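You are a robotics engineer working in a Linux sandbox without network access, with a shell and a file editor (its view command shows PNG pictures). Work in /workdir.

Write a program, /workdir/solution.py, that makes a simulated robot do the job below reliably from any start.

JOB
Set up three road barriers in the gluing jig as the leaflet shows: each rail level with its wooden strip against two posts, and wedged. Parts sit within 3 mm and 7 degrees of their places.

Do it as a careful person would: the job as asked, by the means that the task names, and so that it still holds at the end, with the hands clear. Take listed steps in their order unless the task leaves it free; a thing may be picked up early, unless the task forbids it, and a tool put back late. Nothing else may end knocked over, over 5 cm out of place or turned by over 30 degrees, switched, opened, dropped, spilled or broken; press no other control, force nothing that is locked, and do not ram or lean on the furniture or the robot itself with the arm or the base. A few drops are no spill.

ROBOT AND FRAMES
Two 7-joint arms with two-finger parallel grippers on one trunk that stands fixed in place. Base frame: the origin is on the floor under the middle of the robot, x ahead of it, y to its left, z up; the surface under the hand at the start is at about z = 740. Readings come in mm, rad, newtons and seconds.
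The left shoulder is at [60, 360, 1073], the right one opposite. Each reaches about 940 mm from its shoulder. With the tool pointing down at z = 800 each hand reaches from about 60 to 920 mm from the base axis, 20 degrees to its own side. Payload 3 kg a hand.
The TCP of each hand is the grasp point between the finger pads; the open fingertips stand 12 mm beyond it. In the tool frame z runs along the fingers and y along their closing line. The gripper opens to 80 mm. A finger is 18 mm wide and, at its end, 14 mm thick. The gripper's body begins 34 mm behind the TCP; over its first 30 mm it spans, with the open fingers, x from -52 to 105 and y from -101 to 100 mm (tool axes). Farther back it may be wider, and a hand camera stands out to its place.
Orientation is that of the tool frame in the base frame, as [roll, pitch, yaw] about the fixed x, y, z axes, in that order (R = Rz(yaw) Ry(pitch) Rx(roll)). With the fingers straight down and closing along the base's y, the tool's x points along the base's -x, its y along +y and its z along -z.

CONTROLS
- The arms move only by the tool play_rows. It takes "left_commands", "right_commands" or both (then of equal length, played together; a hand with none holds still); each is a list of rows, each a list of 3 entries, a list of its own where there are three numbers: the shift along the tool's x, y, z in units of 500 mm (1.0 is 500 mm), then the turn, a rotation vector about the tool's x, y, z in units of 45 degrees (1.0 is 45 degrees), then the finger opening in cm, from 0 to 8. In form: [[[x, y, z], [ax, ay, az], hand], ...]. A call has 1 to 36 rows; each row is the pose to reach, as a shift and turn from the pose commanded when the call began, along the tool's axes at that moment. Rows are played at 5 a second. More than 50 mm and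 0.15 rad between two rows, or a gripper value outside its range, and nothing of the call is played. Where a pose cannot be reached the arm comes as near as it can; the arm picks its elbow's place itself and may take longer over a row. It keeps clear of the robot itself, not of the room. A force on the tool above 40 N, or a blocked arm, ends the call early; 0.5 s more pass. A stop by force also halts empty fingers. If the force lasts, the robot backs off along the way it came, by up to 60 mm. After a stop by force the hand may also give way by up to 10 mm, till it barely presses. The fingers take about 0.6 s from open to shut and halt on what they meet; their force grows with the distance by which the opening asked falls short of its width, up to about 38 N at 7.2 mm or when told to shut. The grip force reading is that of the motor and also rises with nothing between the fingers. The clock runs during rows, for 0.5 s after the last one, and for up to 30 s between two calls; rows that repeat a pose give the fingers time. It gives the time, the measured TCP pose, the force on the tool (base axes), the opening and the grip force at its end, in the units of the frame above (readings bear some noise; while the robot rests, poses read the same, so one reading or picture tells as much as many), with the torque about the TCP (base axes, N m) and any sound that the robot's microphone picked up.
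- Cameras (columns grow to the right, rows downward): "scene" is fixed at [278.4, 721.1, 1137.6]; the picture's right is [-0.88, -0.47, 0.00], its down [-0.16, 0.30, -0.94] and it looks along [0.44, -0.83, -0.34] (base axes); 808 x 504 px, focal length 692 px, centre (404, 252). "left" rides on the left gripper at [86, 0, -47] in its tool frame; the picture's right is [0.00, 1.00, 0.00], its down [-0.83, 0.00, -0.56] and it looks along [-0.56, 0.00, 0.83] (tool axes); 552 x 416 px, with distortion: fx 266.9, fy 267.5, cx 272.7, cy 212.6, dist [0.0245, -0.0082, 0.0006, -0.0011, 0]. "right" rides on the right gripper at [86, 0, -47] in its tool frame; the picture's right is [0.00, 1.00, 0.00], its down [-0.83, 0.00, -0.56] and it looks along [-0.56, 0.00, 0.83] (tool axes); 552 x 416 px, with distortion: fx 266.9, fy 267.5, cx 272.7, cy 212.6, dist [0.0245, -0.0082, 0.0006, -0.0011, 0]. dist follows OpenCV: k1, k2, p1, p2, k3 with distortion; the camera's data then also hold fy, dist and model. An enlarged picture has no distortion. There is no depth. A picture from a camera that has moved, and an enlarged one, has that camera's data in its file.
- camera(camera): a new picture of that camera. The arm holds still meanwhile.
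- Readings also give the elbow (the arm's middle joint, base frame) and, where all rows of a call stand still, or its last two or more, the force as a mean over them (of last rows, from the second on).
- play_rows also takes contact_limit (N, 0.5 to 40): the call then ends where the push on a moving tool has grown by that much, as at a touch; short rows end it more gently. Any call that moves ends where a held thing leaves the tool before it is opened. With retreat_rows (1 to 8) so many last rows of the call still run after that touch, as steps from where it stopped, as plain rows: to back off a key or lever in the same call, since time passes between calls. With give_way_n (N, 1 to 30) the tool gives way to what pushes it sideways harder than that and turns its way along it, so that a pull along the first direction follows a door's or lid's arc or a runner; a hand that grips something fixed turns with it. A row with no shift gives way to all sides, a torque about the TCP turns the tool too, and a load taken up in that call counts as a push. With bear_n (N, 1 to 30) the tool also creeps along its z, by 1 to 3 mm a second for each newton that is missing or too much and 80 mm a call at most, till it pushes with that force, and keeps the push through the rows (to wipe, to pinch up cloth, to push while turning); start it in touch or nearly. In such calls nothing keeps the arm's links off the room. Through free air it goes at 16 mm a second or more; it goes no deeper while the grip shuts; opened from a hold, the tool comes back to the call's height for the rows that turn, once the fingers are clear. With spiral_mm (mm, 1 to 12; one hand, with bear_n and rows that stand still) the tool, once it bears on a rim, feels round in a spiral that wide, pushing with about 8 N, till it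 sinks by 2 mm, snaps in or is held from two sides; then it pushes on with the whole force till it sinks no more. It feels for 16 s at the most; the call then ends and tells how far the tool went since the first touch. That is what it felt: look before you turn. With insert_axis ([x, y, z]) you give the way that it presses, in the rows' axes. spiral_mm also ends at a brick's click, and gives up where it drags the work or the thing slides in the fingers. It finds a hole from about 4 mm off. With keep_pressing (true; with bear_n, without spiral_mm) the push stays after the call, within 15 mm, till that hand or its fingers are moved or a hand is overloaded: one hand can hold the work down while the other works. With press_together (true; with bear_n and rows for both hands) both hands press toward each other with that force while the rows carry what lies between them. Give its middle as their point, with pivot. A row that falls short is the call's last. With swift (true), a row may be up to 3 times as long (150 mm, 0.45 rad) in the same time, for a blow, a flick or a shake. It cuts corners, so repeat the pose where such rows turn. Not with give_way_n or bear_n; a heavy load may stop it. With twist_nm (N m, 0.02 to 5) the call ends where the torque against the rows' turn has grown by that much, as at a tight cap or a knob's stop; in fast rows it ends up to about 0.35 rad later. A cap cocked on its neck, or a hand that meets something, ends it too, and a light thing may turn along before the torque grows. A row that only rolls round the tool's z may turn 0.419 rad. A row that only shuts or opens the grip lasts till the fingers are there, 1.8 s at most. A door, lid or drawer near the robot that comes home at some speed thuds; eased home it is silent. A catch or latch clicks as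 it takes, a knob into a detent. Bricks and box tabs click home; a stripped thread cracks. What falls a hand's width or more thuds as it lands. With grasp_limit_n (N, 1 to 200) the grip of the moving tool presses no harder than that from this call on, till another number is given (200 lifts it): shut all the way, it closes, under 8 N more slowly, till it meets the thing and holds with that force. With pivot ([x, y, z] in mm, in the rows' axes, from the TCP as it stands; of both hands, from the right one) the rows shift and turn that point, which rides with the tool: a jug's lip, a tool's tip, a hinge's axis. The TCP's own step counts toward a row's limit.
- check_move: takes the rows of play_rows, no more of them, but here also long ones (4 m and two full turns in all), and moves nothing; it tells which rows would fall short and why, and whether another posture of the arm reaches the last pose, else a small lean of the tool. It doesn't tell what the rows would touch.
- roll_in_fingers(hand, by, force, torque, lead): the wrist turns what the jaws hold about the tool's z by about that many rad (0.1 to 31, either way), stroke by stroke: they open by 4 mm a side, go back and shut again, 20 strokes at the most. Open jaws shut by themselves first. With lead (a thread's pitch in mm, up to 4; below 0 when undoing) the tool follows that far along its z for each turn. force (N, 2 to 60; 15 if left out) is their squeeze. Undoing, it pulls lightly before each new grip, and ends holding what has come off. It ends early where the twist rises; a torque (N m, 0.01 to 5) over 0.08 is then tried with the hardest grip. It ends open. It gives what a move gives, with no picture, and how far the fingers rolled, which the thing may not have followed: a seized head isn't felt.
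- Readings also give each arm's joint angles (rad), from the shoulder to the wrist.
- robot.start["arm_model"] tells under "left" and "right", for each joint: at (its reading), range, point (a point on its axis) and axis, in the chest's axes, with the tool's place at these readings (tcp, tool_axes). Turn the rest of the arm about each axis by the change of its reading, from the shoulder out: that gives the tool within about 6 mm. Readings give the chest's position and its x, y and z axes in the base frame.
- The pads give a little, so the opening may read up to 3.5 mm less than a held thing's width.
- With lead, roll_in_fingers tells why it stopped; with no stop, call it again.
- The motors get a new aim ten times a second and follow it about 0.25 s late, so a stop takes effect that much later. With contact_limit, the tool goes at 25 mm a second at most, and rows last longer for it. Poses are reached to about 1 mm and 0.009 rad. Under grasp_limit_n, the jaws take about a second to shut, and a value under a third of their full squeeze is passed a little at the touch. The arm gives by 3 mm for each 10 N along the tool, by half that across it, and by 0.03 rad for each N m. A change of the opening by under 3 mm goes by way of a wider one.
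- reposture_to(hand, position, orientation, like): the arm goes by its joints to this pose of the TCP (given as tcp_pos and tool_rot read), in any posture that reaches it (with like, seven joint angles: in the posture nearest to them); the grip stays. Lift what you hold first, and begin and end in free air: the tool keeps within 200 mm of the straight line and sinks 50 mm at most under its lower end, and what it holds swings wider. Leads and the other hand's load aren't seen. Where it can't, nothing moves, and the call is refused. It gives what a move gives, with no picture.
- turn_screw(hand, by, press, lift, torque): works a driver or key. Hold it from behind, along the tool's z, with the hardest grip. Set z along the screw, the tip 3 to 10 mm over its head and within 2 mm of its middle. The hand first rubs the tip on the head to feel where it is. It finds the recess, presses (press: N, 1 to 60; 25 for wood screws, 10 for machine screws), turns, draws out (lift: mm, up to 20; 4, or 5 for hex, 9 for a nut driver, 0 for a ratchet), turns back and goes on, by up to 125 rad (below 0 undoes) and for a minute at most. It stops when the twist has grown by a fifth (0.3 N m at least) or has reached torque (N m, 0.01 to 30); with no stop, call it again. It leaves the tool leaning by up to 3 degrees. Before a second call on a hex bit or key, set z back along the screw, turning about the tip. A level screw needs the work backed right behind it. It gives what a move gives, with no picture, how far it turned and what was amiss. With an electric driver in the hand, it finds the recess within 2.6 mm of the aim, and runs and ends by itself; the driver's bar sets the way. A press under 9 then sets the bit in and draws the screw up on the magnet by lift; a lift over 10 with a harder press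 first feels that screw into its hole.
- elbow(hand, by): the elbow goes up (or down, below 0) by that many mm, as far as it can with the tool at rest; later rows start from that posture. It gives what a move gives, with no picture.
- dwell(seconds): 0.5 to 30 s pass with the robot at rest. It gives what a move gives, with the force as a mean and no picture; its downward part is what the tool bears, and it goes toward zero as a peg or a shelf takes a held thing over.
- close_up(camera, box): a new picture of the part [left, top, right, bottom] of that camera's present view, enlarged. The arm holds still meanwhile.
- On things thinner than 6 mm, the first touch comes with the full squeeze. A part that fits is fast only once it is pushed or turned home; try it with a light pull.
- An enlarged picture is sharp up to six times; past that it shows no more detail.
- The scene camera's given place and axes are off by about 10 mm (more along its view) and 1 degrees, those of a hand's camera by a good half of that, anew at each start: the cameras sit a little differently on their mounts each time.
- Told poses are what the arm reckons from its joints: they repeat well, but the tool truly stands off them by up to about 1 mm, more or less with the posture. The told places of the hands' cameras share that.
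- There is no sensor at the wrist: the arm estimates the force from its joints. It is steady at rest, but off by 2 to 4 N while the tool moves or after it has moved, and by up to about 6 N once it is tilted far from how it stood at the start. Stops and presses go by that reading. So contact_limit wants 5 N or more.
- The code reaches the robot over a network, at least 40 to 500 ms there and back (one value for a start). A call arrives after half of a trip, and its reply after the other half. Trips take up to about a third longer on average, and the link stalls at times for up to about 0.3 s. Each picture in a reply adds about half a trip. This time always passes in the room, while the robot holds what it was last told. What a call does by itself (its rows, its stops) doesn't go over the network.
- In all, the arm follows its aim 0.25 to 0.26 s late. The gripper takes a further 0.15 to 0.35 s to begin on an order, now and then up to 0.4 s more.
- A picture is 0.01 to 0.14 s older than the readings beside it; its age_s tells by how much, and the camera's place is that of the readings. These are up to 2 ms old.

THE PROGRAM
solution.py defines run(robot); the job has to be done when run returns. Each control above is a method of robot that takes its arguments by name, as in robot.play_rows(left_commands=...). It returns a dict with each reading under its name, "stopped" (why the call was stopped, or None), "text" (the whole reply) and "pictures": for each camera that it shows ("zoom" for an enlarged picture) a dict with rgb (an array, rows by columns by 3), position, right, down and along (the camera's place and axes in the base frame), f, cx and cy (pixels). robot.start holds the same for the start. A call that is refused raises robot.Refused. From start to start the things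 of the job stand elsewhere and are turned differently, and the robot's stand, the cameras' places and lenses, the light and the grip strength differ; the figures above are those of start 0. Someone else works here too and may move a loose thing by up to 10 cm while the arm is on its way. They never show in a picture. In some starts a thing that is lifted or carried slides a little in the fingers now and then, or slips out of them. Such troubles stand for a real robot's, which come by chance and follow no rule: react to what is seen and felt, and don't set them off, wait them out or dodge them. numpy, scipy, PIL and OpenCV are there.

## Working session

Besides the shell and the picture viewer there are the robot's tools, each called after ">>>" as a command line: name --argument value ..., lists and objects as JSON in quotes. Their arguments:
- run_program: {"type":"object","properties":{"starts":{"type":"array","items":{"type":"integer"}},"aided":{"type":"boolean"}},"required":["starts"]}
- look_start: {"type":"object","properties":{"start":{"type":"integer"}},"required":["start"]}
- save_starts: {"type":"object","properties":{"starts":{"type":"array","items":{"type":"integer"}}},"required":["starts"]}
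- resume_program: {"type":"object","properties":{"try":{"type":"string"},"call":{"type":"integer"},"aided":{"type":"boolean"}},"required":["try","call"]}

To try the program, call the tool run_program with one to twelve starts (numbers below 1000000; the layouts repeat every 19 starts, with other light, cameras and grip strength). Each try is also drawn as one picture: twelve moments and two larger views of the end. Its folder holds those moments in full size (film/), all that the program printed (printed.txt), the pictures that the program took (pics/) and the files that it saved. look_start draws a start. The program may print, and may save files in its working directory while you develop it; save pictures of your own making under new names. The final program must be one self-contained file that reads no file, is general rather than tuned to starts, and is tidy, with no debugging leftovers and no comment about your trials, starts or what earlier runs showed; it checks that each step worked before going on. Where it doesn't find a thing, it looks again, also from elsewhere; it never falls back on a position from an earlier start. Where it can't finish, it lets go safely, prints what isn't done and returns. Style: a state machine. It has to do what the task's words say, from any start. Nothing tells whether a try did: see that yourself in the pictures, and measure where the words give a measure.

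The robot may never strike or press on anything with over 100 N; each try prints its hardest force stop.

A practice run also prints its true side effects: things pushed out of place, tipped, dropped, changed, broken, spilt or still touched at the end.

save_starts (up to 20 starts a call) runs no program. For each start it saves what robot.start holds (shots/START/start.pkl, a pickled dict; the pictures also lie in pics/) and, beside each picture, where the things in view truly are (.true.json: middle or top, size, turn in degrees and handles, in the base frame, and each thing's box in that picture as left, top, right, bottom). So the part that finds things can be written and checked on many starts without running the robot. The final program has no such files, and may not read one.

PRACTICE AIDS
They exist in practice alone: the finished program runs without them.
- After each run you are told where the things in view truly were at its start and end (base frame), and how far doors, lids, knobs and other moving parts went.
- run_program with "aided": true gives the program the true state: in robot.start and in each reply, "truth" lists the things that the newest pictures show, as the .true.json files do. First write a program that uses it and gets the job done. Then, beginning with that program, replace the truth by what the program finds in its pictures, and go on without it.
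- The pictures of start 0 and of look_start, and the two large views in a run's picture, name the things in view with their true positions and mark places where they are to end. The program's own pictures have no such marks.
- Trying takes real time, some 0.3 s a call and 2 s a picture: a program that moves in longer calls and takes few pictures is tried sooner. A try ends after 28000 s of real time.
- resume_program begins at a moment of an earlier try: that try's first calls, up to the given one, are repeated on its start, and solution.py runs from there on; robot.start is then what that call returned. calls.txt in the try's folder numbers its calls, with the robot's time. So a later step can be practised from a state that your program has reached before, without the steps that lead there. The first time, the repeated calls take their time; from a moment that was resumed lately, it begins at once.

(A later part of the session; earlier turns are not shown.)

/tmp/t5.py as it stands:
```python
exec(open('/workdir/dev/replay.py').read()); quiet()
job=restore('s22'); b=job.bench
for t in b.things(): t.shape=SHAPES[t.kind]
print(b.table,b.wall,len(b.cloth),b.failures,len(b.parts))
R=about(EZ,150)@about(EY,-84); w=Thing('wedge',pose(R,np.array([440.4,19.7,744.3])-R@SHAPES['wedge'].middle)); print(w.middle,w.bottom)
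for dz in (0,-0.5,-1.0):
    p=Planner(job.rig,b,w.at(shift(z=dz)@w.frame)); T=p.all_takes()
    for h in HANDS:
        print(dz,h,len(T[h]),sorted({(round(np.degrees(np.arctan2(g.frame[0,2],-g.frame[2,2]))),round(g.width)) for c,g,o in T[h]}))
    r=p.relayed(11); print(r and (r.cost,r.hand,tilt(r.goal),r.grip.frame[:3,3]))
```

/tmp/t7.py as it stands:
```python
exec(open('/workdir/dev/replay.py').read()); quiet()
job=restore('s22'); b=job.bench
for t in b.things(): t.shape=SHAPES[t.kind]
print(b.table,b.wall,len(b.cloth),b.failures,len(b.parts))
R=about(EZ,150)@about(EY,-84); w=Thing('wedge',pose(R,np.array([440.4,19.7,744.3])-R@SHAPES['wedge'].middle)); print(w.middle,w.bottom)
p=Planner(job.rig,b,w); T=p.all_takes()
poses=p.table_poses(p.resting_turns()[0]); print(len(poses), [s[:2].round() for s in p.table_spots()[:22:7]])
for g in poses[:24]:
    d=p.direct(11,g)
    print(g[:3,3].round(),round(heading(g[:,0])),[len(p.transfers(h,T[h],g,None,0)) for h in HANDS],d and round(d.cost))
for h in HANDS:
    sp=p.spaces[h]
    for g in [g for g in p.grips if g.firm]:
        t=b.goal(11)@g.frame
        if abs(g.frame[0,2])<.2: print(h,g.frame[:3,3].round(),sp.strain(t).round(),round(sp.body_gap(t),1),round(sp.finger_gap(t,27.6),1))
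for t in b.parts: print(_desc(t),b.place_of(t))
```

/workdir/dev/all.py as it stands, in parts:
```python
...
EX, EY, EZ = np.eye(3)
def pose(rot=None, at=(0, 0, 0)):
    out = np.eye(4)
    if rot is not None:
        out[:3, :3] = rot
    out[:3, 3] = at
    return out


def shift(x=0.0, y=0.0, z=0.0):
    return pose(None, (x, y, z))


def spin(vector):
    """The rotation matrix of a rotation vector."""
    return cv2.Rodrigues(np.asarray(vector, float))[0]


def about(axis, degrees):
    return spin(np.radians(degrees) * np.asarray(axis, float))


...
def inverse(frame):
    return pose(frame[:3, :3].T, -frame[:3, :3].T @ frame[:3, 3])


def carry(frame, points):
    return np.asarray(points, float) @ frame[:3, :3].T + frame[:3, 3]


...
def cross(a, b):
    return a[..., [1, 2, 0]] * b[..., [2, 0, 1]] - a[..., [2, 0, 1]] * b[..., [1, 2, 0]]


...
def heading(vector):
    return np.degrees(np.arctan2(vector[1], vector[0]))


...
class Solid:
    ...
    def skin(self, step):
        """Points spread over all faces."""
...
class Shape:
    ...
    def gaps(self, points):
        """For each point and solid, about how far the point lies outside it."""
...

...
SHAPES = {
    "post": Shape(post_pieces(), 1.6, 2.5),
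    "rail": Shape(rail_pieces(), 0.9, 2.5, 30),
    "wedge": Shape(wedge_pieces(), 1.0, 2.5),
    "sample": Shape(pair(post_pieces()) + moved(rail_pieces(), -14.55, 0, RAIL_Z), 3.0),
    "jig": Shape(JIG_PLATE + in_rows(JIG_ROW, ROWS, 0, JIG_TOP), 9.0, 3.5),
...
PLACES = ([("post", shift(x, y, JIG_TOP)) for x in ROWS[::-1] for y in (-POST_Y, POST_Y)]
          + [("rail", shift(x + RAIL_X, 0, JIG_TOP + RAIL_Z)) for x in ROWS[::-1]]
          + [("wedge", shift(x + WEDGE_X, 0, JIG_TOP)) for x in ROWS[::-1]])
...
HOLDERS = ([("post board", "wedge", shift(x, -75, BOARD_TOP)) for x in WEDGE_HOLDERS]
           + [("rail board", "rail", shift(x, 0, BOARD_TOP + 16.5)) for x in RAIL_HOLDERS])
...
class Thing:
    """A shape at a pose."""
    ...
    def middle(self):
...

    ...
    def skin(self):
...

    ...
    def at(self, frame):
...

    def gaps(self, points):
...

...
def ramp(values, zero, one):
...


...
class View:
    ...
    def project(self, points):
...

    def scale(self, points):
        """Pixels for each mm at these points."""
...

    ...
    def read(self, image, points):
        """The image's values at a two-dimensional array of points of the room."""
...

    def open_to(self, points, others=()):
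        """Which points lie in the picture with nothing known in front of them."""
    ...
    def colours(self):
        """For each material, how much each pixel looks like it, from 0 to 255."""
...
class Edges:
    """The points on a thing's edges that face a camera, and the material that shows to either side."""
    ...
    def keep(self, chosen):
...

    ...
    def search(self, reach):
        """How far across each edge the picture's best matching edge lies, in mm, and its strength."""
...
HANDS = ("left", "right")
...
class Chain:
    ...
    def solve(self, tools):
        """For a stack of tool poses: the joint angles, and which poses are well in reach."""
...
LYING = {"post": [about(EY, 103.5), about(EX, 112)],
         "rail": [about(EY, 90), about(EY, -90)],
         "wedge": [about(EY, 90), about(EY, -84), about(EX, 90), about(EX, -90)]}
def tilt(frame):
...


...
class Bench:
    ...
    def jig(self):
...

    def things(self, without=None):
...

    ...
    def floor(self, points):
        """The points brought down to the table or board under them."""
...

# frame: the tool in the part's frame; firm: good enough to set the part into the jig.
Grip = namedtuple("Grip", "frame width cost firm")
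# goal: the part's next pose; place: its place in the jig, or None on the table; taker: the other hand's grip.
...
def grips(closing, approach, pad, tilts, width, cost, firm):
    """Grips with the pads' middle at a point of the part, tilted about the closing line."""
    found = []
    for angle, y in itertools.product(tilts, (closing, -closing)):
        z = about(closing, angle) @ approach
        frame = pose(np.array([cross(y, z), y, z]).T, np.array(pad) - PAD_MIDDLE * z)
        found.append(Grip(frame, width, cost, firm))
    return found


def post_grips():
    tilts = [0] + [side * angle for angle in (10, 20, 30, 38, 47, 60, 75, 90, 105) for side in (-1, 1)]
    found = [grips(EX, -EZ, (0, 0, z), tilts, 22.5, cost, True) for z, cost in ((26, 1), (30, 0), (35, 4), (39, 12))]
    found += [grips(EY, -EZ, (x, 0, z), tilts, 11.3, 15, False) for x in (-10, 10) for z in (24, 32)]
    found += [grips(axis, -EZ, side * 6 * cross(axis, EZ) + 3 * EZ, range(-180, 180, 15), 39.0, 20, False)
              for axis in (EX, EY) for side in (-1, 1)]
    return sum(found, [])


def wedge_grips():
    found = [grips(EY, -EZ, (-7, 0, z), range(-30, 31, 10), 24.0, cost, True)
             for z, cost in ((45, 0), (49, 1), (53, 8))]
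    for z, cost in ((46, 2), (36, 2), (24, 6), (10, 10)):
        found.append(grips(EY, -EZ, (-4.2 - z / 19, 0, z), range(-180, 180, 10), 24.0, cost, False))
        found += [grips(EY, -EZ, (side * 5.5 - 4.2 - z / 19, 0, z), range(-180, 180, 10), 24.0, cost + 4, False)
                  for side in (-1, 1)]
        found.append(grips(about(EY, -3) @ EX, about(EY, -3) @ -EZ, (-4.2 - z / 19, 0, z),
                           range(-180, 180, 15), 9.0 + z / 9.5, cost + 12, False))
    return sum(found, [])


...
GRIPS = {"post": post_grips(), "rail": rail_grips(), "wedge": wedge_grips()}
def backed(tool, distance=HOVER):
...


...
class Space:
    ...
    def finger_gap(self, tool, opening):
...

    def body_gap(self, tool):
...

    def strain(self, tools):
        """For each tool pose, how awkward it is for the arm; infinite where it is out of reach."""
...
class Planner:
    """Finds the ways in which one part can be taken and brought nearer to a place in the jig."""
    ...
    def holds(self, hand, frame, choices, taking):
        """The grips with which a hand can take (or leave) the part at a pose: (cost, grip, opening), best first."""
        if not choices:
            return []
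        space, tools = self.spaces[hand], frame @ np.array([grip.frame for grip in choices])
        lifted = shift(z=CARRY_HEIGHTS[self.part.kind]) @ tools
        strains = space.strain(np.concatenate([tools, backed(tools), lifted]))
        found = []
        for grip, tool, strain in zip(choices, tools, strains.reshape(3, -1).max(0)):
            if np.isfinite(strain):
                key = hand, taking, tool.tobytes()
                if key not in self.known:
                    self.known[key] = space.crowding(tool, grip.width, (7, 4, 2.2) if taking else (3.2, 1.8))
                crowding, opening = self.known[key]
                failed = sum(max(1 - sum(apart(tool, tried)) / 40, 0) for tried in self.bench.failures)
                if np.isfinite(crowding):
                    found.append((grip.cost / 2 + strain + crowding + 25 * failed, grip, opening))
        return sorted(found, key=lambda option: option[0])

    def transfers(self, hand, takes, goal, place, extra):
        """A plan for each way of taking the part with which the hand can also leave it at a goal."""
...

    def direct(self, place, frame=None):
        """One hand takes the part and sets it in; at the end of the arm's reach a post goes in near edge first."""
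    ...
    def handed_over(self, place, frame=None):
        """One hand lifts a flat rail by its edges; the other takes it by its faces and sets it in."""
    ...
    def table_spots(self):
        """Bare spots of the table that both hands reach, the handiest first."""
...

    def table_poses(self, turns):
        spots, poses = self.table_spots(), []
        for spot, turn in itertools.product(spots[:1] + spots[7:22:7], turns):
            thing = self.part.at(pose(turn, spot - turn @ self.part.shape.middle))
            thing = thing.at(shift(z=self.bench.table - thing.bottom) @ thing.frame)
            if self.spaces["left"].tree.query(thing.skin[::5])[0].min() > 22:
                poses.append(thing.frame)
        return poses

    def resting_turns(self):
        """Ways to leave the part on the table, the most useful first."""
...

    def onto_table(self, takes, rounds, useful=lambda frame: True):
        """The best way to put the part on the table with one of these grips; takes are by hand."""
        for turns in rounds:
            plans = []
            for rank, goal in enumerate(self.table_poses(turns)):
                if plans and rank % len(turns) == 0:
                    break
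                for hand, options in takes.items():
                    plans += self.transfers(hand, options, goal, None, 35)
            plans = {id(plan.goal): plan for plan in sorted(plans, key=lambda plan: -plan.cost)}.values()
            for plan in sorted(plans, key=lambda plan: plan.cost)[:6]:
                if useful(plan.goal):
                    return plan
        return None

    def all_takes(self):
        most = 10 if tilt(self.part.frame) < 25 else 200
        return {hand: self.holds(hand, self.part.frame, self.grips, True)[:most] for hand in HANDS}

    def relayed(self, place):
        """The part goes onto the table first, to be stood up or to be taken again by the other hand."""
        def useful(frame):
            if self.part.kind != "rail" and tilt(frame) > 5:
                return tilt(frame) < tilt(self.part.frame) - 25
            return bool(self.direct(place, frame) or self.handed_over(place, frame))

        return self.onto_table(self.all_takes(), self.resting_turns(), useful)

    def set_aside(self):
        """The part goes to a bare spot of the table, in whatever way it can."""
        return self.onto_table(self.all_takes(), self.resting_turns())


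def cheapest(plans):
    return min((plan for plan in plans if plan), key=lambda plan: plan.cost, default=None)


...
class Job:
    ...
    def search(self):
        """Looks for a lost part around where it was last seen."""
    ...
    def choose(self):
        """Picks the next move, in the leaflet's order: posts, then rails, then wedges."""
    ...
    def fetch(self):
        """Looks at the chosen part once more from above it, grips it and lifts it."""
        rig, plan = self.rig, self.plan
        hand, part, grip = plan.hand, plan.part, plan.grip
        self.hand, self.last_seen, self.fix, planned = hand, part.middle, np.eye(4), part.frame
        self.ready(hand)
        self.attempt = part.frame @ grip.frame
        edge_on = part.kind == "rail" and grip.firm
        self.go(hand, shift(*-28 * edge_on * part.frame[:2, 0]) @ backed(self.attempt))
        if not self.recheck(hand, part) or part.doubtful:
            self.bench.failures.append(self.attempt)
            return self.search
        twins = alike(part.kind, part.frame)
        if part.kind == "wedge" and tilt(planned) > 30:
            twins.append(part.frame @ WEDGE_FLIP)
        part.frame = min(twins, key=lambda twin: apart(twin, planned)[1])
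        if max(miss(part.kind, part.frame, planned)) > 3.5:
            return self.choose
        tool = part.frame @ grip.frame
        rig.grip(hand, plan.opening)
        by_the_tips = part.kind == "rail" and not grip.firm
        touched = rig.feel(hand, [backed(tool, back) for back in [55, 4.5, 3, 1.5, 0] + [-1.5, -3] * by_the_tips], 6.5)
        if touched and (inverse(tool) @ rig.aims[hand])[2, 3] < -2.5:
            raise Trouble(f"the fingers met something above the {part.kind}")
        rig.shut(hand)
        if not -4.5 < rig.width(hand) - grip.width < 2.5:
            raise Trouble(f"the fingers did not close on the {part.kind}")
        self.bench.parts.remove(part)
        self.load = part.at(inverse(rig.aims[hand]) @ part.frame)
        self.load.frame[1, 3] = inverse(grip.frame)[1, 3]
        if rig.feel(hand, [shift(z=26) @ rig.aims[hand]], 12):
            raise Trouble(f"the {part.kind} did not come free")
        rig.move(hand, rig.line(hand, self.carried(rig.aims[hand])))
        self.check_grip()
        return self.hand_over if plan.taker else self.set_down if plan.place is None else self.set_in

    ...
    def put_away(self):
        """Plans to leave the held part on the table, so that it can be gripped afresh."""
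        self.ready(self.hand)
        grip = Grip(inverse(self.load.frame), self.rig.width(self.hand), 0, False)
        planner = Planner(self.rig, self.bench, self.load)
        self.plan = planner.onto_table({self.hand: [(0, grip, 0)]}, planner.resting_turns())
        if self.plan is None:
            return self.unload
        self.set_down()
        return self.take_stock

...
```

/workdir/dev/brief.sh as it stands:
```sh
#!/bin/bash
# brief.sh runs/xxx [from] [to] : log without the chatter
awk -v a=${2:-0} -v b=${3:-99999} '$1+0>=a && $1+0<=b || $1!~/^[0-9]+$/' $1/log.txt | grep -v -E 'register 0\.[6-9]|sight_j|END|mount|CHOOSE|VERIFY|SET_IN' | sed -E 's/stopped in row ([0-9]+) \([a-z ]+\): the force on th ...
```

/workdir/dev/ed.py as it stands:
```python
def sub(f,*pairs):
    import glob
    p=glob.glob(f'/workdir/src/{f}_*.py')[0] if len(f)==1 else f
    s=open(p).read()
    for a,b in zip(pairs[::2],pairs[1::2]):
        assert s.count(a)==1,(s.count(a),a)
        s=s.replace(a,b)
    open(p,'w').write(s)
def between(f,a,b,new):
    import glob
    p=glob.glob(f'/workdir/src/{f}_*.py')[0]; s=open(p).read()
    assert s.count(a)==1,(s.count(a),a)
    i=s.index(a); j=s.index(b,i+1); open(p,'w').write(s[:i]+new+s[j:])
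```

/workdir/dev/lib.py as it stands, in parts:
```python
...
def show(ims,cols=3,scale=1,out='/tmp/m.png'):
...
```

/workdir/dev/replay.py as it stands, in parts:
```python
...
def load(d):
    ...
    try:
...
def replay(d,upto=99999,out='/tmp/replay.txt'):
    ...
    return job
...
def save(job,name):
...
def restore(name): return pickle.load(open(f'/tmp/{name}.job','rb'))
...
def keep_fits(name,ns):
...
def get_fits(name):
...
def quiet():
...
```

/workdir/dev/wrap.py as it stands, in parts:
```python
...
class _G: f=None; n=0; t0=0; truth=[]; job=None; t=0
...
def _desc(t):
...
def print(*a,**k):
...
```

```bash
cd /workdir; export OMP_NUM_THREADS=1; head -5 /tmp/t5.py > /tmp/t7.py; cat >> /tmp/t7.py <<'EOF'
p=Planner(job.rig,b,w); sp=p.spaces['right']
for rest in (-84,90):
  R=about(EZ,150)@about(EY,rest); l=Thing('wedge',pose(R,np.array([440.4,19.7,744.3]))); l.frame[2,3]+=b.table-l.bottom
  for g in p.grips:
    a=round(np.degrees(np.arctan2(g.frame[0,2],-g.frame[2,2]))); t=l.frame@g.frame
    if g.width==24 and abs(a)<=70 and t[2,2]<-.35 and sp.body_gap(t)>-3 and sp.finger_gap(t,30)>-3:
        u=[pose(about(EY,k),(440,20,b.table))@g.frame for k in(-1.3,-.7)]
        if sp.body_gap(u[0])>-12: print(rest,a,(g.frame[:3,3]+3.5*g.frame[:3,2]).round(1),g.frame[1,1],'take',round(sp.body_gap(t),1),round(sp.finger_gap(t,30),1),'leave',[round(sp.body_gap(x),1) for x in u])
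EOF
python3 /tmp/t7.py; grep -h -A14 'FETCH.*wedge.*tilt [89]' runs/017_start2/log.txt | cut -c1-190 | head -30
```

```text
739.7295807066179 -687.3621404107057 2691 [] 11
[440.4  19.7 744.3] 739.7285955391793
-84 -50 [-1.1  0.  46. ] -1.0 take 3.7 1.3 leave [np.float64(-6.7), np.float64(-7.9)]
-84 -50 [-0.6  0.  36. ] -1.0 take 3.5 0.8 leave [np.float64(-12.0), np.float64(-12.0)]
90 70 [-12.1   0.   46. ] -1.0 take 20.0 1.5 leave [np.float64(-8.2), np.float64(-6.6)]
90 60 [-12.1   0.   46. ] -1.0 take 9.0 1.0 leave [np.float64(17.0), np.float64(18.7)]
90 50 [-12.1   0.   46. ] 1.0 take 14.4 0.9 leave [np.float64(4.9), np.float64(6.0)]
90 40 [-12.1   0.   46. ] 1.0 take 2.1 0.8 leave [20.0, 20.0]
90 60 [-11.6   0.   36. ] -1.0 take 8.5 0.5 leave [np.float64(7.0), np.float64(8.7)]
90 50 [-11.6   0.   36. ] 1.0 take 13.9 0.4 leave [np.float64(-5.1), np.float64(-4.0)]
90 40 [-11.6   0.   36. ] 1.0 take 1.5 0.3 leave [np.float64(12.2), np.float64(13.4)]
90 60 [-11.   0.  24.] -1.0 take 7.8 -0.2 leave [np.float64(-5.0), np.float64(-3.3)]
90 40 [-11.   0.  24.] 1.0 take 0.9 -0.3 leave [np.float64(0.2), np.float64(1.4)]
505  645 FETCH left wedge [565.2  69.4 747.7] tilt 90.0 yaw -191.7 | true d 0.8 tilt 90 yaw 168.0 cost 73 grip [-15.   0.  48.] w24 open 38 lean 40 place None goal [500.  12. 741.]
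508  653      update 0.95 wedge [565.   69.9 747.7] tilt 90.0 yaw -191.6 | true d 1.1 tilt 90 yaw 168.0 moved 0.5 0.0
508  653    recheck True 0.53 wedge [565.   69.9 747.7] tilt 90.0 yaw -191.6 | true d 1.1 tilt 90 yaw 168.0
510  656    feel left False short [0.6 0.4 1.8] F [-0.9  2.6 -1.7] w 38.4
512  660    shut left -> 23.2 F [-0.9  2.4 -2. ] grip 32.0
513  661    feel left False short [ 0.3  0.7 -0.8] F [ 0.   1.5 -2.2] w 23.2
514  662 SET_DOWN
518  671      register 0.78 jig [690.1 -69.3 766.5] tilt 0.1 yaw 0.2 | true d 3.6 tilt 0 yaw 0.0 moved 0.5 0.1
518  671      tried 0.58 wedge [500.1  18.6 864.9] tilt 1.2 yaw -90.1 | true d 1.6 tilt 1 yaw -90.0 moved 1.6 0.3
518  671      tried 0.57 wedge [500.1  18.5 864.9] tilt 1.1 yaw -90.0 | true d 1.5 tilt 1 yaw -90.0 moved 0.1 0.2
518  671      tried 0.57 wedge [500.1  18.5 864.9] tilt 1.1 yaw -90.0 | true d 1.5 tilt 1 yaw -90.0 moved 0.3 0.2
518  671      tried 0.34 wedge [499.9  16.9 865.3] tilt 40.3 yaw -90.3 | true d 1.7 tilt 1 yaw -90.0 moved 0.7 0.2
518  671      tried 0.49 wedge [500.5  26.4 861.6] tilt 28.4 yaw -90.3 | true d 9.5 tilt 1 yaw -90.0 moved 1.0 0.2
518  671      tried 0.51 wedge [500.1  19.5 864.2] tilt 10.4 yaw -90.0 | true d 2.5 tilt 1 yaw -90.0 moved 1.2 0.2
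518  671      tried 0.58 wedge [500.   18.5 865.3] tilt 4.3 yaw -90.1 | true d 1.3 tilt 1 yaw -90.0 moved 1.6 0.3
```

```bash
cd /workdir; export OMP_NUM_THREADS=1; head -5 /tmp/t5.py > /tmp/t7.py; cat >> /tmp/t7.py <<'EOF'
p=Planner(job.rig,b,w); T=p.all_takes()
poses=p.table_poses(p.resting_turns()[0])
for h in HANDS:
  sp=p.spaces[h]
  for c,g,o in T[h]:
    a=round(np.degrees(np.arctan2(g.frame[0,2],-g.frame[2,2])))
    if abs(a)<=60 and g.frame[2,3]>44:
        print(h,a,g.frame[:3,3].round(),g.frame[1,1])
        for u in poses[:12]:
            t=u@g.frame; print('   ',round(heading(u[:,0])),'z',t[:3,2].round(1),sp.strain([t,backed(t),shift(z=98)@t]).round(),round(sp.body_gap(t)),sp.chain.solve(t)[0].round(1),sp.chain.solve(t)[1])
EOF
python3 /tmp/t7.py
```

```text
739.7295807066179 -687.3621404107057 2691 [] 11
[440.4  19.7 744.3] 739.7285955391793
left -60 [ 2.  0. 48.] -1.0
    0 z [-0.9  0.  -0.5] [inf 11. 11.] -19 [[ 0.5  0.9  0.   1.5  0.5  1.7 -2.8]] [ True]
    180 z [ 0.9 -0.  -0.5] [inf inf inf] -9 [[ 0.9  0.5  0.   2.4 -2.1  0.9  1.8]] [False]
    30 z [-0.7 -0.4 -0.5] [11. 10. 10.] -9 [[ 0.4  0.7  0.   1.9  0.8  1.4 -2.7]] [ True]
    -30 z [-0.7  0.4 -0.5] [12. 15. 12.] -20 [[ 0.7  1.   0.   1.3  0.1  1.8 -3. ]] [ True]
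    150 z [ 0.7 -0.4 -0.5] [inf inf inf] -9 [[ 0.9  0.6  0.   2.7  0.4 -0.4  0.1]] [False]
    -150 z [ 0.7  0.4 -0.5] [inf inf inf] -9 [[ 1.   0.6  0.   2.2 -1.4  1.1  1.8]] [False]
    60 z [-0.4 -0.7 -0.5] [11. 10. 10.] -9 [[ 0.4  0.6  0.   2.2  1.3  1.1 -2.7]] [ True]
    -60 z [-0.4  0.7 -0.5] [13. 14. 13.] -9 [[ 0.8  1.   0.   1.3 -0.2  1.8 -3.3]] [ True]
    120 z [ 0.4 -0.7 -0.5] [12. 12. 11.] -9 [[ 0.6  0.4  0.   2.5  2.7  0.8 -3. ]] [ True]
    -120 z [ 0.4  0.7 -0.5] [inf inf inf] -9 [[ 1.   0.7  0.   1.9 -0.9  1.3  1.8]] [False]
    90 z [-0.  -0.9 -0.5] [11. 11. 10.] -9 [[ 0.5  0.5  0.   2.4  1.9  0.9 -2.8]] [ True]
    -90 z [-0.   0.9 -0.5] [inf inf inf] -9 [[ 0.9  0.9  0.   1.6 -0.5  1.6  1.8]] [False]
right -60 [ 2.  0. 48.] -1.0
    0 z [-0.9  0.  -0.5] [inf 11. 11.] -19 [[ 0.6  1.   0.   1.4  0.5  1.7 -2.8]] [ True]
    180 z [ 0.9 -0.  -0.5] [inf inf inf] -9 [[ 1.   0.5  0.   2.3 -2.   0.9  1.8]] [False]
    30 z [-0.7 -0.4 -0.5] [12. inf 11.] -9 [[ 0.7  1.1  0.   1.1  0.2  1.9 -3. ]] [ True]
    -30 z [-0.7  0.4 -0.5] [10. 10. 10.] -20 [[ 0.5  0.8  0.   1.8  0.9  1.4 -2.7]] [ True]
    150 z [ 0.7 -0.4 -0.5] [inf inf inf] -9 [[ 1.1  0.6  0.   2.1 -1.3  1.1  1.8]] [False]
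    -150 z [ 0.7  0.4 -0.5] [inf inf inf] -9 [[ 0.8  0.5  0.   2.4 -2.7  0.7  1.8]] [False]
    60 z [-0.4 -0.7 -0.5] [13. inf 13.] -9 [[ 0.9  1.1  0.   1.1 -0.2  1.9 -3.3]] [ True]
    -60 z [-0.4  0.7 -0.5] [11. 10. 10.] -9 [[ 0.5  0.6  0.   2.1  1.3  1.1 -2.7]] [ True]
    120 z [ 0.4 -0.7 -0.5] [inf inf inf] -9 [[ 1.1  0.8  0.   1.8 -0.9  1.4  1.8]] [False]
    -120 z [ 0.4  0.7 -0.5] [inf inf 11.] -9 [[ 0.7  0.5  0.   2.4  2.7  0.8 -3. ]] [False]
    90 z [-0.  -0.9 -0.5] [inf inf inf] -9 [[ 1.   1.   0.   1.4 -0.5  1.7 -3.3]] [False]
    -90 z [-0.   0.9 -0.5] [11. 11. 10.] -9 [[ 0.6  0.5  0.   2.3  2.   0.9 -2.8]] [ True]
```

```bash
cd /workdir; export OMP_NUM_THREADS=1; python3 - <<'EOF'
exec(open('/workdir/dev/ed.py').read())
between('g','''    def onto_table(self''','''def cheapest''','''    def onto_table(self, takes, rounds, useful=lambda frame: True):
        """The best way to put the part on the table with one of these grips; takes are by hand."""
        for turns, spot in itertools.product(rounds, self.table_spots()[:22:7]):
            plans = [cheapest(plan for hand in takes for plan in self.transfers(hand, takes[hand], goal, None, 35))
                     for goal in self.table_poses(turns, spot)]
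            for plan in sorted(filter(None, plans), key=lambda plan: plan.cost)[:12]:
                if useful(plan.goal):
                    return plan
        return None

    def all_takes(self, frame):
        most = 10 if tilt(frame) < 25 else 200
        return {hand: self.holds(hand, frame, self.grips, True)[:most] for hand in HANDS}

    def relayed(self, place):
        """The part goes onto the table first, to be turned, stood up or taken again by the other hand."""
        def useful(frame):
            if self.part.kind == "rail" or tilt(frame) < 5:
                return self.direct(place, frame) or self.handed_over(place, frame)
            if tilt(frame) < 45:
                return tilt(frame) < tilt(self.part.frame) - 25
            return self.onto_table(self.all_takes(frame), self.resting_turns()[:-1])

        return self.onto_table(self.all_takes(self.part.frame), self.resting_turns(), useful)

    def set_aside(self):
        """The part goes to a bare spot of the table, in whatever way it can."""
        return self.onto_table(self.all_takes(self.part.frame), self.resting_turns())


''')
sub('g','''    def table_poses(self, turns):
        spots, poses = self.table_spots(), []
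        for spot, turn in itertools.product(spots[:1] + spots[7:22:7], turns):
''','''    def table_poses(self, turns, spot):
        poses = []
        for turn in turns:
''')
EOF
cat > dev/b_plan.py <<'EOF'
"""random dead-end test of the planner: b_plan.py job kind seed count [onjig]"""
exec(open('/workdir/dev/replay.py').read()); quiet()
name,kind,seed,count=sys.argv[1],sys.argv[2],int(sys.argv[3]),int(sys.argv[4]); onjig=len(sys.argv)>5
job=restore(name); b=job.bench
for t in b.things(): t.shape=SHAPES[t.kind]
def dropped(t):
    t.frame[2,3]+=b.table+80-t.bottom
    while t.bottom>b.table+.01 and min(o.gaps(t.skin[::2]).min() for o in b.things())>.3: t.frame[2,3]-=.5
    return t
def scene(i):
    rng=np.random.default_rng(seed*1000+i)
    place=int(rng.choice([p for p in range(12) if PLACES[p][0]==kind]))
    b.parts=[Thing(PLACES[p][0],b.goal(p)) for p in range(place)]
    b.parts+=[Thing(k,b.fixtures[n].frame@f) for n,k,f in HOLDERS if k=='wedge'!=kind]
    b.failures=[]; b.cloth_give=6; job.set_downs=[]; job.moves=0
    while 1:
        rest=LYING[kind][rng.integers(len(LYING[kind]))]
        R=about(EZ,rng.uniform(0,360))@rest
        if onjig: R=spin(rng.normal(0,.3 if kind!='rail' else .05,3))@R; at=b.jig.middle+rng.uniform(-110,110,3)
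        else: at=np.array([rng.uniform(430,b.jig.middle[0]+130),b.jig.middle[1]+rng.uniform(-400,450),0])
        t=dropped(Thing(kind,pose(R,at-R@SHAPES[kind].middle)))
        if np.linalg.norm(b.cloth[:,:2]-t.middle[:2],axis=1).min()<30 or t.middle[0]>830: continue
        if onjig or abs(b.floor([t.middle])[0,2]-t.bottom)<1: break
    b.parts.append(t); return t,place
if __name__=='__main__' and count:
  for i in range(count):
    t,place=scene(i); s='%2d place %d %s:'%(i,place,_desc(t)); t0=time.time(); _G.t0=t0
    for step in range(7):
        try: job.choose()
        except Trouble: s+=' DEAD'; break
        p=job.plan; s+=' %s%s%d'%(p.hand[0],'' if p.part is t else '*'+p.part.kind,p.cost)+('>t%d'%tilt(p.goal) if p.place is None else '')
        if p.place is not None: break
        f=p.goal
        if p.part.kind!='rail' and tilt(f)<45: f=pose(about(EZ,heading(f[:,0])),(*f[:2,3],b.table))
        p.part.frame=f; job.set_downs.append((p.part.kind,p.part.middle))
    else: s+=' LOOP'
    print(s,'%.0fs'%(time.time()-t0),flush=True)
EOF
(timeout 560 python3 dev/b_plan.py s22 wedge 1 24 > /tmp/A.txt 2>&1 & timeout 560 python3 dev/b_plan.py s22 post 1 24 > /tmp/B.txt 2>&1; wait); cat /tmp/A.txt /tmp/B.txt | sed -E 's/ +/ /g'
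```

```text
 0 place 9 wedge [ 594.1 -294.7 759.7] tilt 90.0 yaw -142.6: r60>t90 l76>t0 l3 2s
 1 place 11 wedge [495.4 261.8 751.7] tilt 90.0 yaw 5.7: r71>t0 l3 1s
 2 place 10 wedge [ 495.2 -365.7 751.7] tilt 90.0 yaw -160.2: r51>t90 l82>t0 l3 3s
 3 place 9 wedge [548.6 40.5 769.2] tilt 90.0 yaw -99.7: l50>t90 r76>t0 l3 4s
 4 place 11 wedge [ 478.3 -143.9 746.7] tilt 90.0 yaw 46.9: r44>t90 l65>t0 r3 6s
 5 place 10 wedge [486.5 -45.2 751.7] tilt 90.0 yaw -8.4: DEAD 1s
 6 place 10 wedge [600.4 266. 759.7] tilt 90.0 yaw -117.1: l78>t0 r5 1s
 7 place 9 wedge [445. 226.5 751.7] tilt 90.0 yaw -231.1: l80>t0 l3 1s
 8 place 10 wedge [505.8 368.8 746.7] tilt 90.0 yaw -67.3: l79>t0 l4 1s
 9 place 11 wedge [ 447.4 -228.3 746.7] tilt 90.0 yaw -242.3: r70>t0 r4 1s
10 place 11 wedge [749.8 366.8 746.7] tilt 90.0 yaw -167.1: l65>t0 r3 1s
11 place 9 wedge [ 504.1 -397.7 744.3] tilt 84.0 yaw -157.2: r48>t84 l60>t0 l3 6s
12 place 11 wedge [513.1 263.9 744.3] tilt 84.0 yaw -79.0: DEAD 2s
13 place 9 wedge [689.9 218. 759.7] tilt 90.0 yaw -3.2: r76>t0 l3 1s
14 place 10 wedge [742.9 376.3 744.3] tilt 84.0 yaw -149.1: l48>t84 l60>t0 l3 5s
15 place 10 wedge [ 653.5 -388.4 752.3] tilt 84.0 yaw -141.5: r46>t84 l60>t0 l3 5s
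16 place 10 wedge [629.6 282.5 759.7] tilt 90.0 yaw -94.6: l50>t90 r75>t0 l5 3s
17 place 11 wedge [ 482.7 -210.5 746.7] tilt 90.0 yaw -246.6: l70>t0 r3 1s
18 place 11 wedge [733.7 224.8 759.7] tilt 90.0 yaw -196.2: l71>t0 l3 1s
19 place 10 wedge [592.7 237. 754.7] tilt 90.0 yaw -217.4: l64>t0 r3 1s
20 place 11 wedge [456.4 133.5 751.7] tilt 90.0 yaw -257.9: l51>t90 r73>t0 l3 6s
21 place 9 wedge [687.1 198.5 754.7] tilt 90.0 yaw -203.6: l65>t0 r3 1s
22 place 11 wedge [ 674.1 -329.6 759.7] tilt 90.0 yaw -49.9: r82>t0 l3 1s
23 place 9 wedge [ 460.6 -240.2 746.7] tilt 90.0 yaw -263.7: l63>t0 r3 1s
 0 place 1 post [ 594.1 -294.7 760. ] tilt 112.0 yaw 37.4: l74>t29 r2 2s
 1 place 5 post [495.4 261.8 752. ] tilt 112.0 yaw -174.3: r70>t29 r2 2s
 2 place 3 post [ 495.2 -365.7 752. ] tilt 112.0 yaw 19.8: r68>t29 r2 4s
 3 place 1 post [548.6 40.5 769.5] tilt 112.0 yaw 80.3: l56>t14 r2 3s
 4 place 4 post [ 478.3 -143.9 755.1] tilt 103.5 yaw 46.9: l64>t29 l2 2s
 5 place 2 post [530.1 75.3 755.1] tilt 103.5 yaw -25.0: r61>t103 r64>t14 l2 6s
 6 place 3 post [600.4 266. 760. ] tilt 112.0 yaw 62.9: l69>t29 r2 1s
 7 place 0 post [ 587.2 -299.5 763.1] tilt 103.5 yaw -37.7: r79>t14 r2 3s
 8 place 2 post [505.8 368.8 755.1] tilt 103.5 yaw -67.3: l69>t14 l2 2s
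 9 place 4 post [ 447.4 -228.3 755.1] tilt 103.5 yaw -242.3: r67>t14 r2 3s
10 place 4 post [749.8 366.8 755.1] tilt 103.5 yaw -167.1: l62>t14 l2 2s
11 place 1 post [ 504.1 -397.7 755.1] tilt 103.5 yaw -157.2: r65>t14 r2 1s
12 place 4 post [513.1 263.9 755.1] tilt 103.5 yaw -79.0: r69>t14 l2 1s
13 place 0 post [689.9 218. 760. ] tilt 112.0 yaw -183.2: l59>t112 r72>t29 r2 11s
14 place 3 post [742.9 376.3 755.1] tilt 103.5 yaw -149.1: l62>t14 r2 2s
15 place 3 post [ 653.5 -388.4 763.1] tilt 103.5 yaw -141.5: r72>t14 r2 1s
16 place 3 post [629.6 282.5 760. ] tilt 112.0 yaw 85.4: l58>t112 r68>t29 r2 6s
17 place 5 post [ 482.7 -210.5 755.1] tilt 103.5 yaw -246.6: l62>t14 r2 2s
18 place 5 post [733.7 224.8 760. ] tilt 112.0 yaw -16.2: l73>t29 r2 2s
19 place 2 post [592.7 237. 763.1] tilt 103.5 yaw -217.4: l83>t0 l2 1s
20 place 5 post [456.4 133.5 752. ] tilt 112.0 yaw -77.9: r58>t112 l72>t29 r2 8s
21 place 1 post [687.1 198.5 763.1] tilt 103.5 yaw -203.6: l66>t29 r2 1s
22 place 5 post [430.8 206.5 755.1] tilt 103.5 yaw -82.4: r63>t14 r2 2s
23 place 1 post [ 460.6 -240.2 755.1] tilt 103.5 yaw -263.7: l62>t14 r2 2s
```

```bash
cd /workdir; export OMP_NUM_THREADS=1; python3 - <<'EOF'
exec(open('/workdir/dev/ed.py').read())
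sub('g','''# frame: the tool in the part's frame; firm: good enough to set the part into the jig.
Grip = namedtuple("Grip", "frame width cost firm")''','''# frame: the tool in the part's frame; take: the same before the pads have squared the part up;
# firm: good enough to set the part into the jig.
Grip = namedtuple("Grip", "frame take width cost firm")''',
'Grip(frame, width, cost, firm))','Grip(frame, frame, width, cost, firm))',
'''              for axis in (EX, EY) for side in (-1, 1)]
''','''              for axis in (EX, EY) for side in (-1, 1)]
    found += [grips(EZ, approach, 18.6 * EZ - 4 * approach, (-20, 0, 20), 37.2, 25, False)
              for approach in (EX, EY, -EX, -EY)]
''',
'''        found.append(grips(EY, -EZ, (-4.2 - z / 19, 0, z), range(-180, 180, 10), 24.0, cost, False))
        found += [grips(EY, -EZ, (side * 5.5 - 4.2 - z / 19, 0, z), range(-180, 180, 10), 24.0, cost + 4, False)
                  for side in (-1, 1)]
        found.append(grips(about(EY, -3) @ EX, about(EY, -3) @ -EZ, (-4.2 - z / 19, 0, z),
                           range(-180, 180, 15), 9.0 + z / 9.5, cost + 12, False))
''','''        middle = np.array([-4.2 - z / 19, 0, z])
        found += [grips(EY, -EZ, middle + x * EX, range(-180, 180, 10), 24.0, cost + 0.7 * abs(x), False)
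                  for x in (0, -5.5, 5.5)]
        found += [grips(across, cross(EY, across), middle + y * EY, range(-180, 180, 15), 9.0 + z / 9.5,
                        cost + 12 + abs(y) / 2, False) for y in (0, -11, 11)]
    for side in (-1, 1):
        found.append(grips(EY, -side * across, (10.8 * side - 6.5, 0, 44), (-10, 0, 10), 24.0, 25, False))
        found += [grips(EZ, -side * axis, side * off * axis + (-4.5, 0, 26), (-15, 0, 15), 52.0, 25, False)
                  for axis, off in ((EX, 6), (EX, 9), (EY, 8))]
''',
'''def wedge_grips():
''','''def wedge_grips():
    across = about(EY, -3) @ EX
''',
'''frame @ np.array([grip.frame for grip in choices])''','''frame @ np.array([grip.take if taking else grip.frame for grip in choices])''',
'''    def all_takes(self, frame):
        most = 10 if tilt(frame) < 25 else 200
        return {hand: self.holds(hand, frame, self.grips, True)[:most] for hand in HANDS}
''','''    def all_takes(self, frame, cant=0):
        """For each hand, the ways to take the part at a pose with the closing line so many degrees askew."""
        choices = [grip._replace(take=grip.frame @ pose(about(EX, angle)))
                   for grip in self.grips for angle in {-cant, cant}]
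        most = 10 if tilt(frame) < 25 else 200
        return {hand: self.holds(hand, frame, choices, True)[:most] for hand in HANDS}
''',
'''        return self.onto_table(self.all_takes(self.part.frame), self.resting_turns())
''','''        plans = (self.onto_table(self.all_takes(self.part.frame, cant), self.resting_turns()) for cant in (0, 7, 14))
        return next(filter(None, plans), None)
''')
sub('h','Grip(inverse(self.load.frame), self.rig','Grip(inverse(self.load.frame), None, self.rig',
'''part.at(inverse(rig.aims[hand]) @ part.frame)''','''part.at(inverse(rig.aims[hand]) @ tool @ inverse(grip.frame))''',
'self.attempt = part.frame @ grip.frame','self.attempt = part.frame @ grip.take','tool = part.frame @ grip.frame','tool = part.frame @ grip.take')
EOF
python3 -c "
exec(open('/workdir/dev/lib.py').read()); a=about(EY,-3)@EX; print(cross(EY,a),about(EY,-3)@-EZ,{k:len(v) for k,v in GRIPS.items()})"
(timeout 560 python3 dev/b_plan.py s22 wedge 1 110 > /tmp/A.txt 2>&1 & timeout 560 python3 dev/b_plan.py s22 post 2 110 > /tmp/B.txt 2>&1; wait); wc -l /tmp/[AB].txt; cat /tmp/A.txt /tmp/B.txt | sed -E 's/ +/ /g' | grep -E 'DEAD|LOOP|\*|>.*>.*>|Error'
```

```text
[ 0.05  0.   -1.  ] [ 0.05  0.   -1.  ] {'post': 520, 'rail': 872, 'wedge': 1530}
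  110 /tmp/A.txt
  107 /tmp/B.txt
  217 total
56 place 11 wedge [606.8 -79.2 769.2] tilt 90.0 yaw -149.1: DEAD 7s
59 place 10 wedge [ 687.4 -400.3 759.7] tilt 90.0 yaw -19.5: DEAD 4s
21 place 4 post [517.9 -55.2 752. ] tilt 112.0 yaw -167.2: l69>t112 l58>t112 r72>t29 l2 18s
64 place 2 post [569.4 56.5 768.5] tilt 112.0 yaw -224.2: l*wedge37>t0 l*wedge36>t0 DEAD 29s
104 place 4 post [767.7 367.9 752. ] tilt 112.0 yaw -138.1: l63>t112 l58>t112 r72>t29 l2 15s
```

```bash
cd /workdir; export OMP_NUM_THREADS=1; rm -f /tmp/m.png; cat > /tmp/t8.py <<'EOF'
import sys
A=sys.argv[1:]
sys.argv=['x','s22',A[0],A[1],'0']+(['j'] if A[2]=='j' else [])
exec(open('/workdir/dev/b_plan.py').read())
for i in map(int,A[3:]):
    t,place=scene(i); print(i,place,_desc(t),carry(inverse(b.jig.frame),t.middle).round())
    p=Planner(job.rig,b,t)
    for cant in (0,7,14):
        T=p.all_takes(t.frame,cant); print('  cant',cant,[len(T[h]) for h in HANDS])
    sp=p.spaces['left']; L=[]
    for g in p.grips:
        tool=t.frame@g.frame
        if tool[2,2]<-.35: L.append((round(min(sp.body_gap(tool)-1.25,sp.finger_gap(tool,g.width+4.4)),1),round(sp.body_gap(tool),1),round(g.width),g.frame[:3,3].round().tolist()))
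    print('  ',[tuple(map(lambda x:x if isinstance(x,list) else float(x),l)) for l in sorted(L)[::-1][:3]])
EOF
python3 /tmp/t8.py wedge 1 t 56 59; python3 /tmp/t8.py post 2 t 64
```

```text
56 11 wedge [606.8 -79.2 769.2] tilt 90.0 yaw -149.1 [-41. -15.  30.]
  cant 0 [0, 0]
  cant 7 [0, 0]
  cant 14 [0, 0]
   [(-2.5, 1.9, 10.0, [-5.0, 14.0, 9.0]), (-2.5, 1.9, 10.0, [-5.0, 14.0, 9.0]), (-5.1, -3.8, 10.0, [-5.0, 14.0, 8.0])]
59 10 wedge [ 687.4 -400.3  759.7] tilt 90.0 yaw -19.5 [  63. -329.   20.]
  cant 0 [0, 0]
  cant 7 [0, 0]
  cant 14 [0, 0]
   [(-6.1, 16.3, 52.0, [-5.0, -11.0, 26.0]), (-6.1, 16.3, 52.0, [-5.0, -11.0, 26.0]), (-6.6, -4.1, 14.0, [-7.0, 8.0, 47.0])]
64 2 post [569.4  56.5 768.5] tilt 112.0 yaw -224.2 [-88. 118.  29.]
  cant 0 [0, 0]
  cant 7 [0, 0]
  cant 14 [4, 3]
   [(-3.9, 13.8, 22.0, [0.0, 3.0, 34.0]), (-3.9, 13.8, 22.0, [0.0, 3.0, 34.0]), (-4.2, 14.4, 22.0, [0.0, 3.0, 31.0])]
```

```bash
cd /workdir; for d in runs/01[3-8]_*; do awk -v d=$d '/FETCH/{ if(t){print "   -> " $5,$6,$7,$8,$9,$10,$11,$12,$13; t=0}; last=$5" "$6" "$7" "$8" "$9} /^ *[0-9]+ +[0-9]+ [A-Z_]+( |$)/{ if($3!="TROUBLE") st=$3 } /TROUBLE.*(no longer|not seen)/{printf "%s %s in %s from %s", d,$1,st,last; t=1}' $d/log.txt; done | sed -E 's/\.[0-9]//g; s/runs\///' | cut -c1-150
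```

```text
017_start5 187 in STOP from post [789 270 768. ]   -> post [608 289 768. ] tilt 0 yaw 59awk: fatal: cannot open file `runs/014_start3/log.txt' for reading: No such file or directory
```

```bash
cd /workdir; python3 - <<'EOF'
import glob,re
for p in sorted(glob.glob('runs/01[3-8]_*/log.txt')):
    last=st=None; t=0; n=0
    for l in open(p):
        w=l.split()
        if len(w)<3: continue
        if w[2]=='FETCH':
            d=re.sub(r'\.\d*','',re.sub(' +',' ',l.split('FETCH')[1].split('|')[0].split('cost')[0])); n+=1
            if t: print('   ->',d); t=0
            last=d
        if w[2] in('FETCH','SET_IN','SET_DOWN','HAND_OVER'): st=w[2]
        if w[2]=='TROUBLE' and not t: print(p[5:16],w[0],st,last,'|',' '.join(w[3:])[:70],end=''); t=1
    if t: print()
EOF
```

```text
013_start0/ 142 FETCH  right post [604 283 759] tilt 0 yaw 87  | no clear way for the arm   ->  right post [604 283 759] tilt 0 yaw 87 
013_start0/ 143 FETCH  right post [604 283 759] tilt 0 yaw 87  | no clear way for the arm   ->  right post [604 283 759] tilt 0 yaw 87 
013_start0/ 144 FETCH  right post [604 283 759] tilt 0 yaw 87  | no clear way for the arm   ->  right post [604 283 759] tilt 0 yaw 87 
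013_start0/ 145 FETCH  right post [604 283 759] tilt 0 yaw 87  | no clear way for the arm   ->  right post [604 283 759] tilt 0 yaw 87 
013_start0/ 146 FETCH  right post [604 283 759] tilt 0 yaw 87  | no clear way for the arm   ->  right post [604 283 759] tilt 0 yaw 87 
013_start0/ 147 FETCH  right post [604 283 759] tilt 0 yaw 87  | no clear way for the arm   ->  right post [604 283 759] tilt 0 yaw 87 
013_start0/ 148 FETCH  right post [604 283 759] tilt 0 yaw 87  | no clear way for the arm   ->  right post [604 283 759] tilt 0 yaw 87 
013_start0/ 149 FETCH  right post [604 283 759] tilt 0 yaw 87  | no clear way for the arm   ->  right post [604 283 759] tilt 0 yaw 87 
013_start0/ 150 FETCH  right post [604 283 759] tilt 0 yaw 87  | no clear way for the arm   ->  right post [604 283 759] tilt 0 yaw 87 
013_start0/ 151 FETCH  right post [604 283 759] tilt 0 yaw 87  | no clear way for the arm
013_start1/ 81 FETCH  right post [600 214 759] tilt 0 yaw 72  | the right arm fell short of its aim
013_start2/ 204 SET_DOWN  right rail [ 563 -363 747] tilt 98 yaw 12  | the right arm was stopped: stopped in row 18 (right hand): the held th   ->  right post [ 563 -380 756 ] tilt 103 yaw -176 
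013_start3/ 90 SET_IN  right post [482 295 759] tilt 0 yaw 38  | the right arm was stopped: stopped in row 19 (right hand): the held th   ->  right post [667 -69 776] tilt 0 yaw -4 
013_start3/ 251 SET_IN  right rail [ 603 -375 765] tilt 0 yaw -4  | the right arm was stopped: stopped in row 13 (right hand): the held th   ->  right rail [ 714 -143 758 ] tilt 81 yaw -176 
013_start3/ 294 SET_IN  right rail [ 720 -151 751] tilt 91 yaw -172  | the jig is not where it was   ->  right rail [ 649 -374 751] tilt 0 yaw -4 
013_start3/ 406 SET_IN  right rail [ 707 -382 774] tilt 7 yaw -4  | the rail does not go into its place   ->  right rail [ 648 -377 760] tilt 6 yaw -4 
013_start3/ 429 SET_IN  right rail [ 648 -377 760] tilt 6 yaw -4  | the right arm fell short of its aim   ->  right rail [ 444 -141 744] tilt 90 yaw -60 
013_start3/ 462 HAND_OVER  right rail [ 444 -141 744] tilt 90 yaw -60  | the right arm was stopped: stopped in row 11 (right hand): the arm was
015_start0/ 462 SET_IN  right wedge [739 79 774] tilt 0 yaw -1  | the wedge does not go into its place   ->  left wedge [757 82 774] tilt 0 yaw 7 
015_start3/ 150 SET_IN  left post [631 362 757] tilt 0 yaw 18  | the left arm was stopped: stopped in row 10 (left hand): the held thin   ->  left post [640 202 766 ] tilt 0 yaw 2 
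015_start4/ 348 SET_IN  right rail [ 641 -335 764] tilt 6 yaw -2  | the rail does not go into its place   ->  right rail [448 73 743] tilt 90 yaw -30 
015_start4/ 384 FETCH  right rail [448 73 743] tilt 90 yaw -30  | the rail did not come free   ->  right rail [447 72 743] tilt 90 yaw -31 
016_start5/ 357 SET_IN  left rail [ 555 -203 746 ] tilt 92 yaw 36  | the right arm was stopped: stopped in row 14 (right hand): the arm was
017_start5/ 187 SET_IN  left post [789 270 768 ] tilt 0 yaw 66  | the post is no longer in the fingers   ->  left post [608 289 768 ] tilt 0 yaw 59 
017_start7/ 382 SET_IN  right rail [ 600 -338 764] tilt 0 yaw 2  | the right arm was stopped: stopped in row 5 (right hand): the held thi   ->  right rail [ 619 -290 751] tilt 90 yaw -181 
018_start19 456 SET_IN  right rail [ 677 -440 750] tilt 90 yaw -180  | the jig is not where it was   ->  right rail [470 -9 749] tilt 1 yaw 30 
018_start22 526 SET_DOWN  left wedge [787 133 744] tilt 84 yaw -162  | no wedge can be brought to its place
```

```bash
cd /workdir; export OMP_NUM_THREADS=1; dev/brief.sh runs/018_start19 440 470 | cut -c1-170 | head -30
( (timeout 280 python3 dev/b_plan.py s22 wedge 3 40 j > /tmp/A.txt 2>&1;  timeout 280 python3 dev/b_plan.py s22 post 3 40 j > /tmp/B.txt 2>&1) & timeout 560 python3 dev/b_plan.py s22 rail 3 40 j > /tmp/C.txt 2>&1; wait); wc -l /tmp/[ABC].txt; cat /tmp/[ABC].txt | sed -E 's/ +/ /g' | grep -E 'DEAD|LOOP|\*|>.*>.*>|Error'
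```

```text
442 800 load 2 0.84 rail [464.2 2.4 893.9] tilt 44.6 yaw 0.1 | true d 1.0 tilt 45 yaw 0.0
444 804 feel left False short [-0.5 -0.5 -0.2] F [-0.9 -1.3 0.5] w 23.8
446 808 shut left -> 5.8 F [-1.7 -2.1 0.7] grip 38.0
453 817 register 0.55 jig [738.6 -122.1 765.2] tilt 0.1 yaw 0.1 | true d 3.3 tilt 0 yaw 0.0 moved 2.1 0.1
454 821 load 2 0.89 rail [667.8 -120.7 894.7] tilt 1.1 yaw 0.1 | true d 2.4 tilt 1 yaw 0.0
455 826 feel left False short [-0.2 -0. 0.2] F [0.6 -1.3 0.4] w 5.8
456 827 register 0.43 jig [738.1 -120.1 765.4] tilt 0.1 yaw 0.0 | true d 3.1 tilt 0 yaw 0.0 moved 0.8 0.1
456 828 register 0.44 jig [735.9 -123.7 765.2] tilt 0.0 yaw -1.9 | true d 5.9 tilt 0 yaw 0.0 moved 4.2 1.9
456 828 TROUBLE the jig is not where it was
456 828 RECOVER
457 831 feel left False short [-0.5 -0.4 -0.2] F [-0.3 -1. -1.] w 5.8
457 831 PUT_AWAY
459 837 untwist left q [-0.1 -0. 0.2 2.1 0. 1. -0.4] off 0.3 0.2
459 838 SET_DOWN
462 844 load 2 0.84 rail [468.1 -8.8 901.8] tilt 0.1 yaw 29.9 | true d 1.2 tilt 0 yaw 30.0
463 851 feel left False short [0. 0.1 0.6] F [0.8 -2.3 0.9] w 5.8
465 853 load 2 0.86 rail [469.7 -9.9 761.8] tilt 0.0 yaw 29.9 | true d 1.7 tilt 0 yaw 30.0
466 854 feel left TOUCH3 short [0.9 0.1 5.5] F [1.3 -0.7 -0.5] w 5.8
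468 856 feel left False short [0.4 0.3 -0.3] F [0. -0.6 -1.8] w 13.8
  40 /tmp/A.txt
  40 /tmp/B.txt
  40 /tmp/C.txt
 120 total
```

```bash
cd /workdir; export OMP_NUM_THREADS=1; rm -f /tmp/m.png; head -5 /tmp/C.txt; cat > /tmp/t5.py <<'EOF'
exec(open('/workdir/dev/replay.py').read())
job=replay('runs/018_start19',456); keep_fits('r19',[453,456]); save(job,'s19')
EOF
SRC=/workdir/dev/src_v5 python3 /tmp/t5.py; cat > /tmp/t7.py <<'EOF'
exec(open('/workdir/dev/b_load.py').read())
ims=[]
for n,who,g,V,others,r,m in get_fits('r19')[::2]:
    v=V[0]; e=Edges(r,v,max(.6,1.5/v.scale(r.middle))); e.keep(v.open_to(e.points,others)); off,st=e.search(1.2)
    looks=v.read(v.colours['wood'],e.probes)[e.sides=='wood']/255
    found=ramp(st,1.5,4)*np.exp(-(off/(.35+1/v.scale(r.middle)))**2)
    print(n,who,m,len(off),looks.mean(),np.average(found,weights=e.weights),np.average(ramp(st,1.5,4),weights=e.weights),v.scale(r.middle))
    im=v.rgb.copy()
    for p,f in zip(v.project(e.points).round().astype(int),found): cv2.circle(im,tuple(p.tolist()),1,(0,255,0) if f>.5 else (255,0,255),-1)
    ims+=[v.rgb,im,v.colours['wood']]
show(ims,3)
EOF
python3 /tmp/t7.py; grep -h -o 'register 0\.[0-9]' runs/018*/log.txt | sort | uniq -c
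```

```text
 0 place 8 rail [576.7 -42.2 795.7] tilt 92.7 yaw -244.0: r35 5s
 1 place 6 rail [688.7 -74.5 782.7] tilt 86.0 yaw -63.4: r35 19s
 2 place 7 rail [736. -19. 798.] tilt 89.0 yaw -170.1: r37 4s
 3 place 8 rail [696.6 -48.2 798.5] tilt 93.1 yaw -39.9: r37 5s
 4 place 6 rail [575.3  15.4 809.4] tilt 92.3 yaw -3.1: r35 14s
453 register 0.5544175157542897 652 0.8801398735389923 0.5996004197324383 0.8964437373401507 1.2721113556127417
456 register 0.4321418710329822 293 0.8905003976899402 0.4321418710329822 0.690017462812341 1.9638887816815618
      4 register 0.4
      9 register 0.5
      4 register 0.6
     58 register 0.7
    273 register 0.8
    104 register 0.9
```

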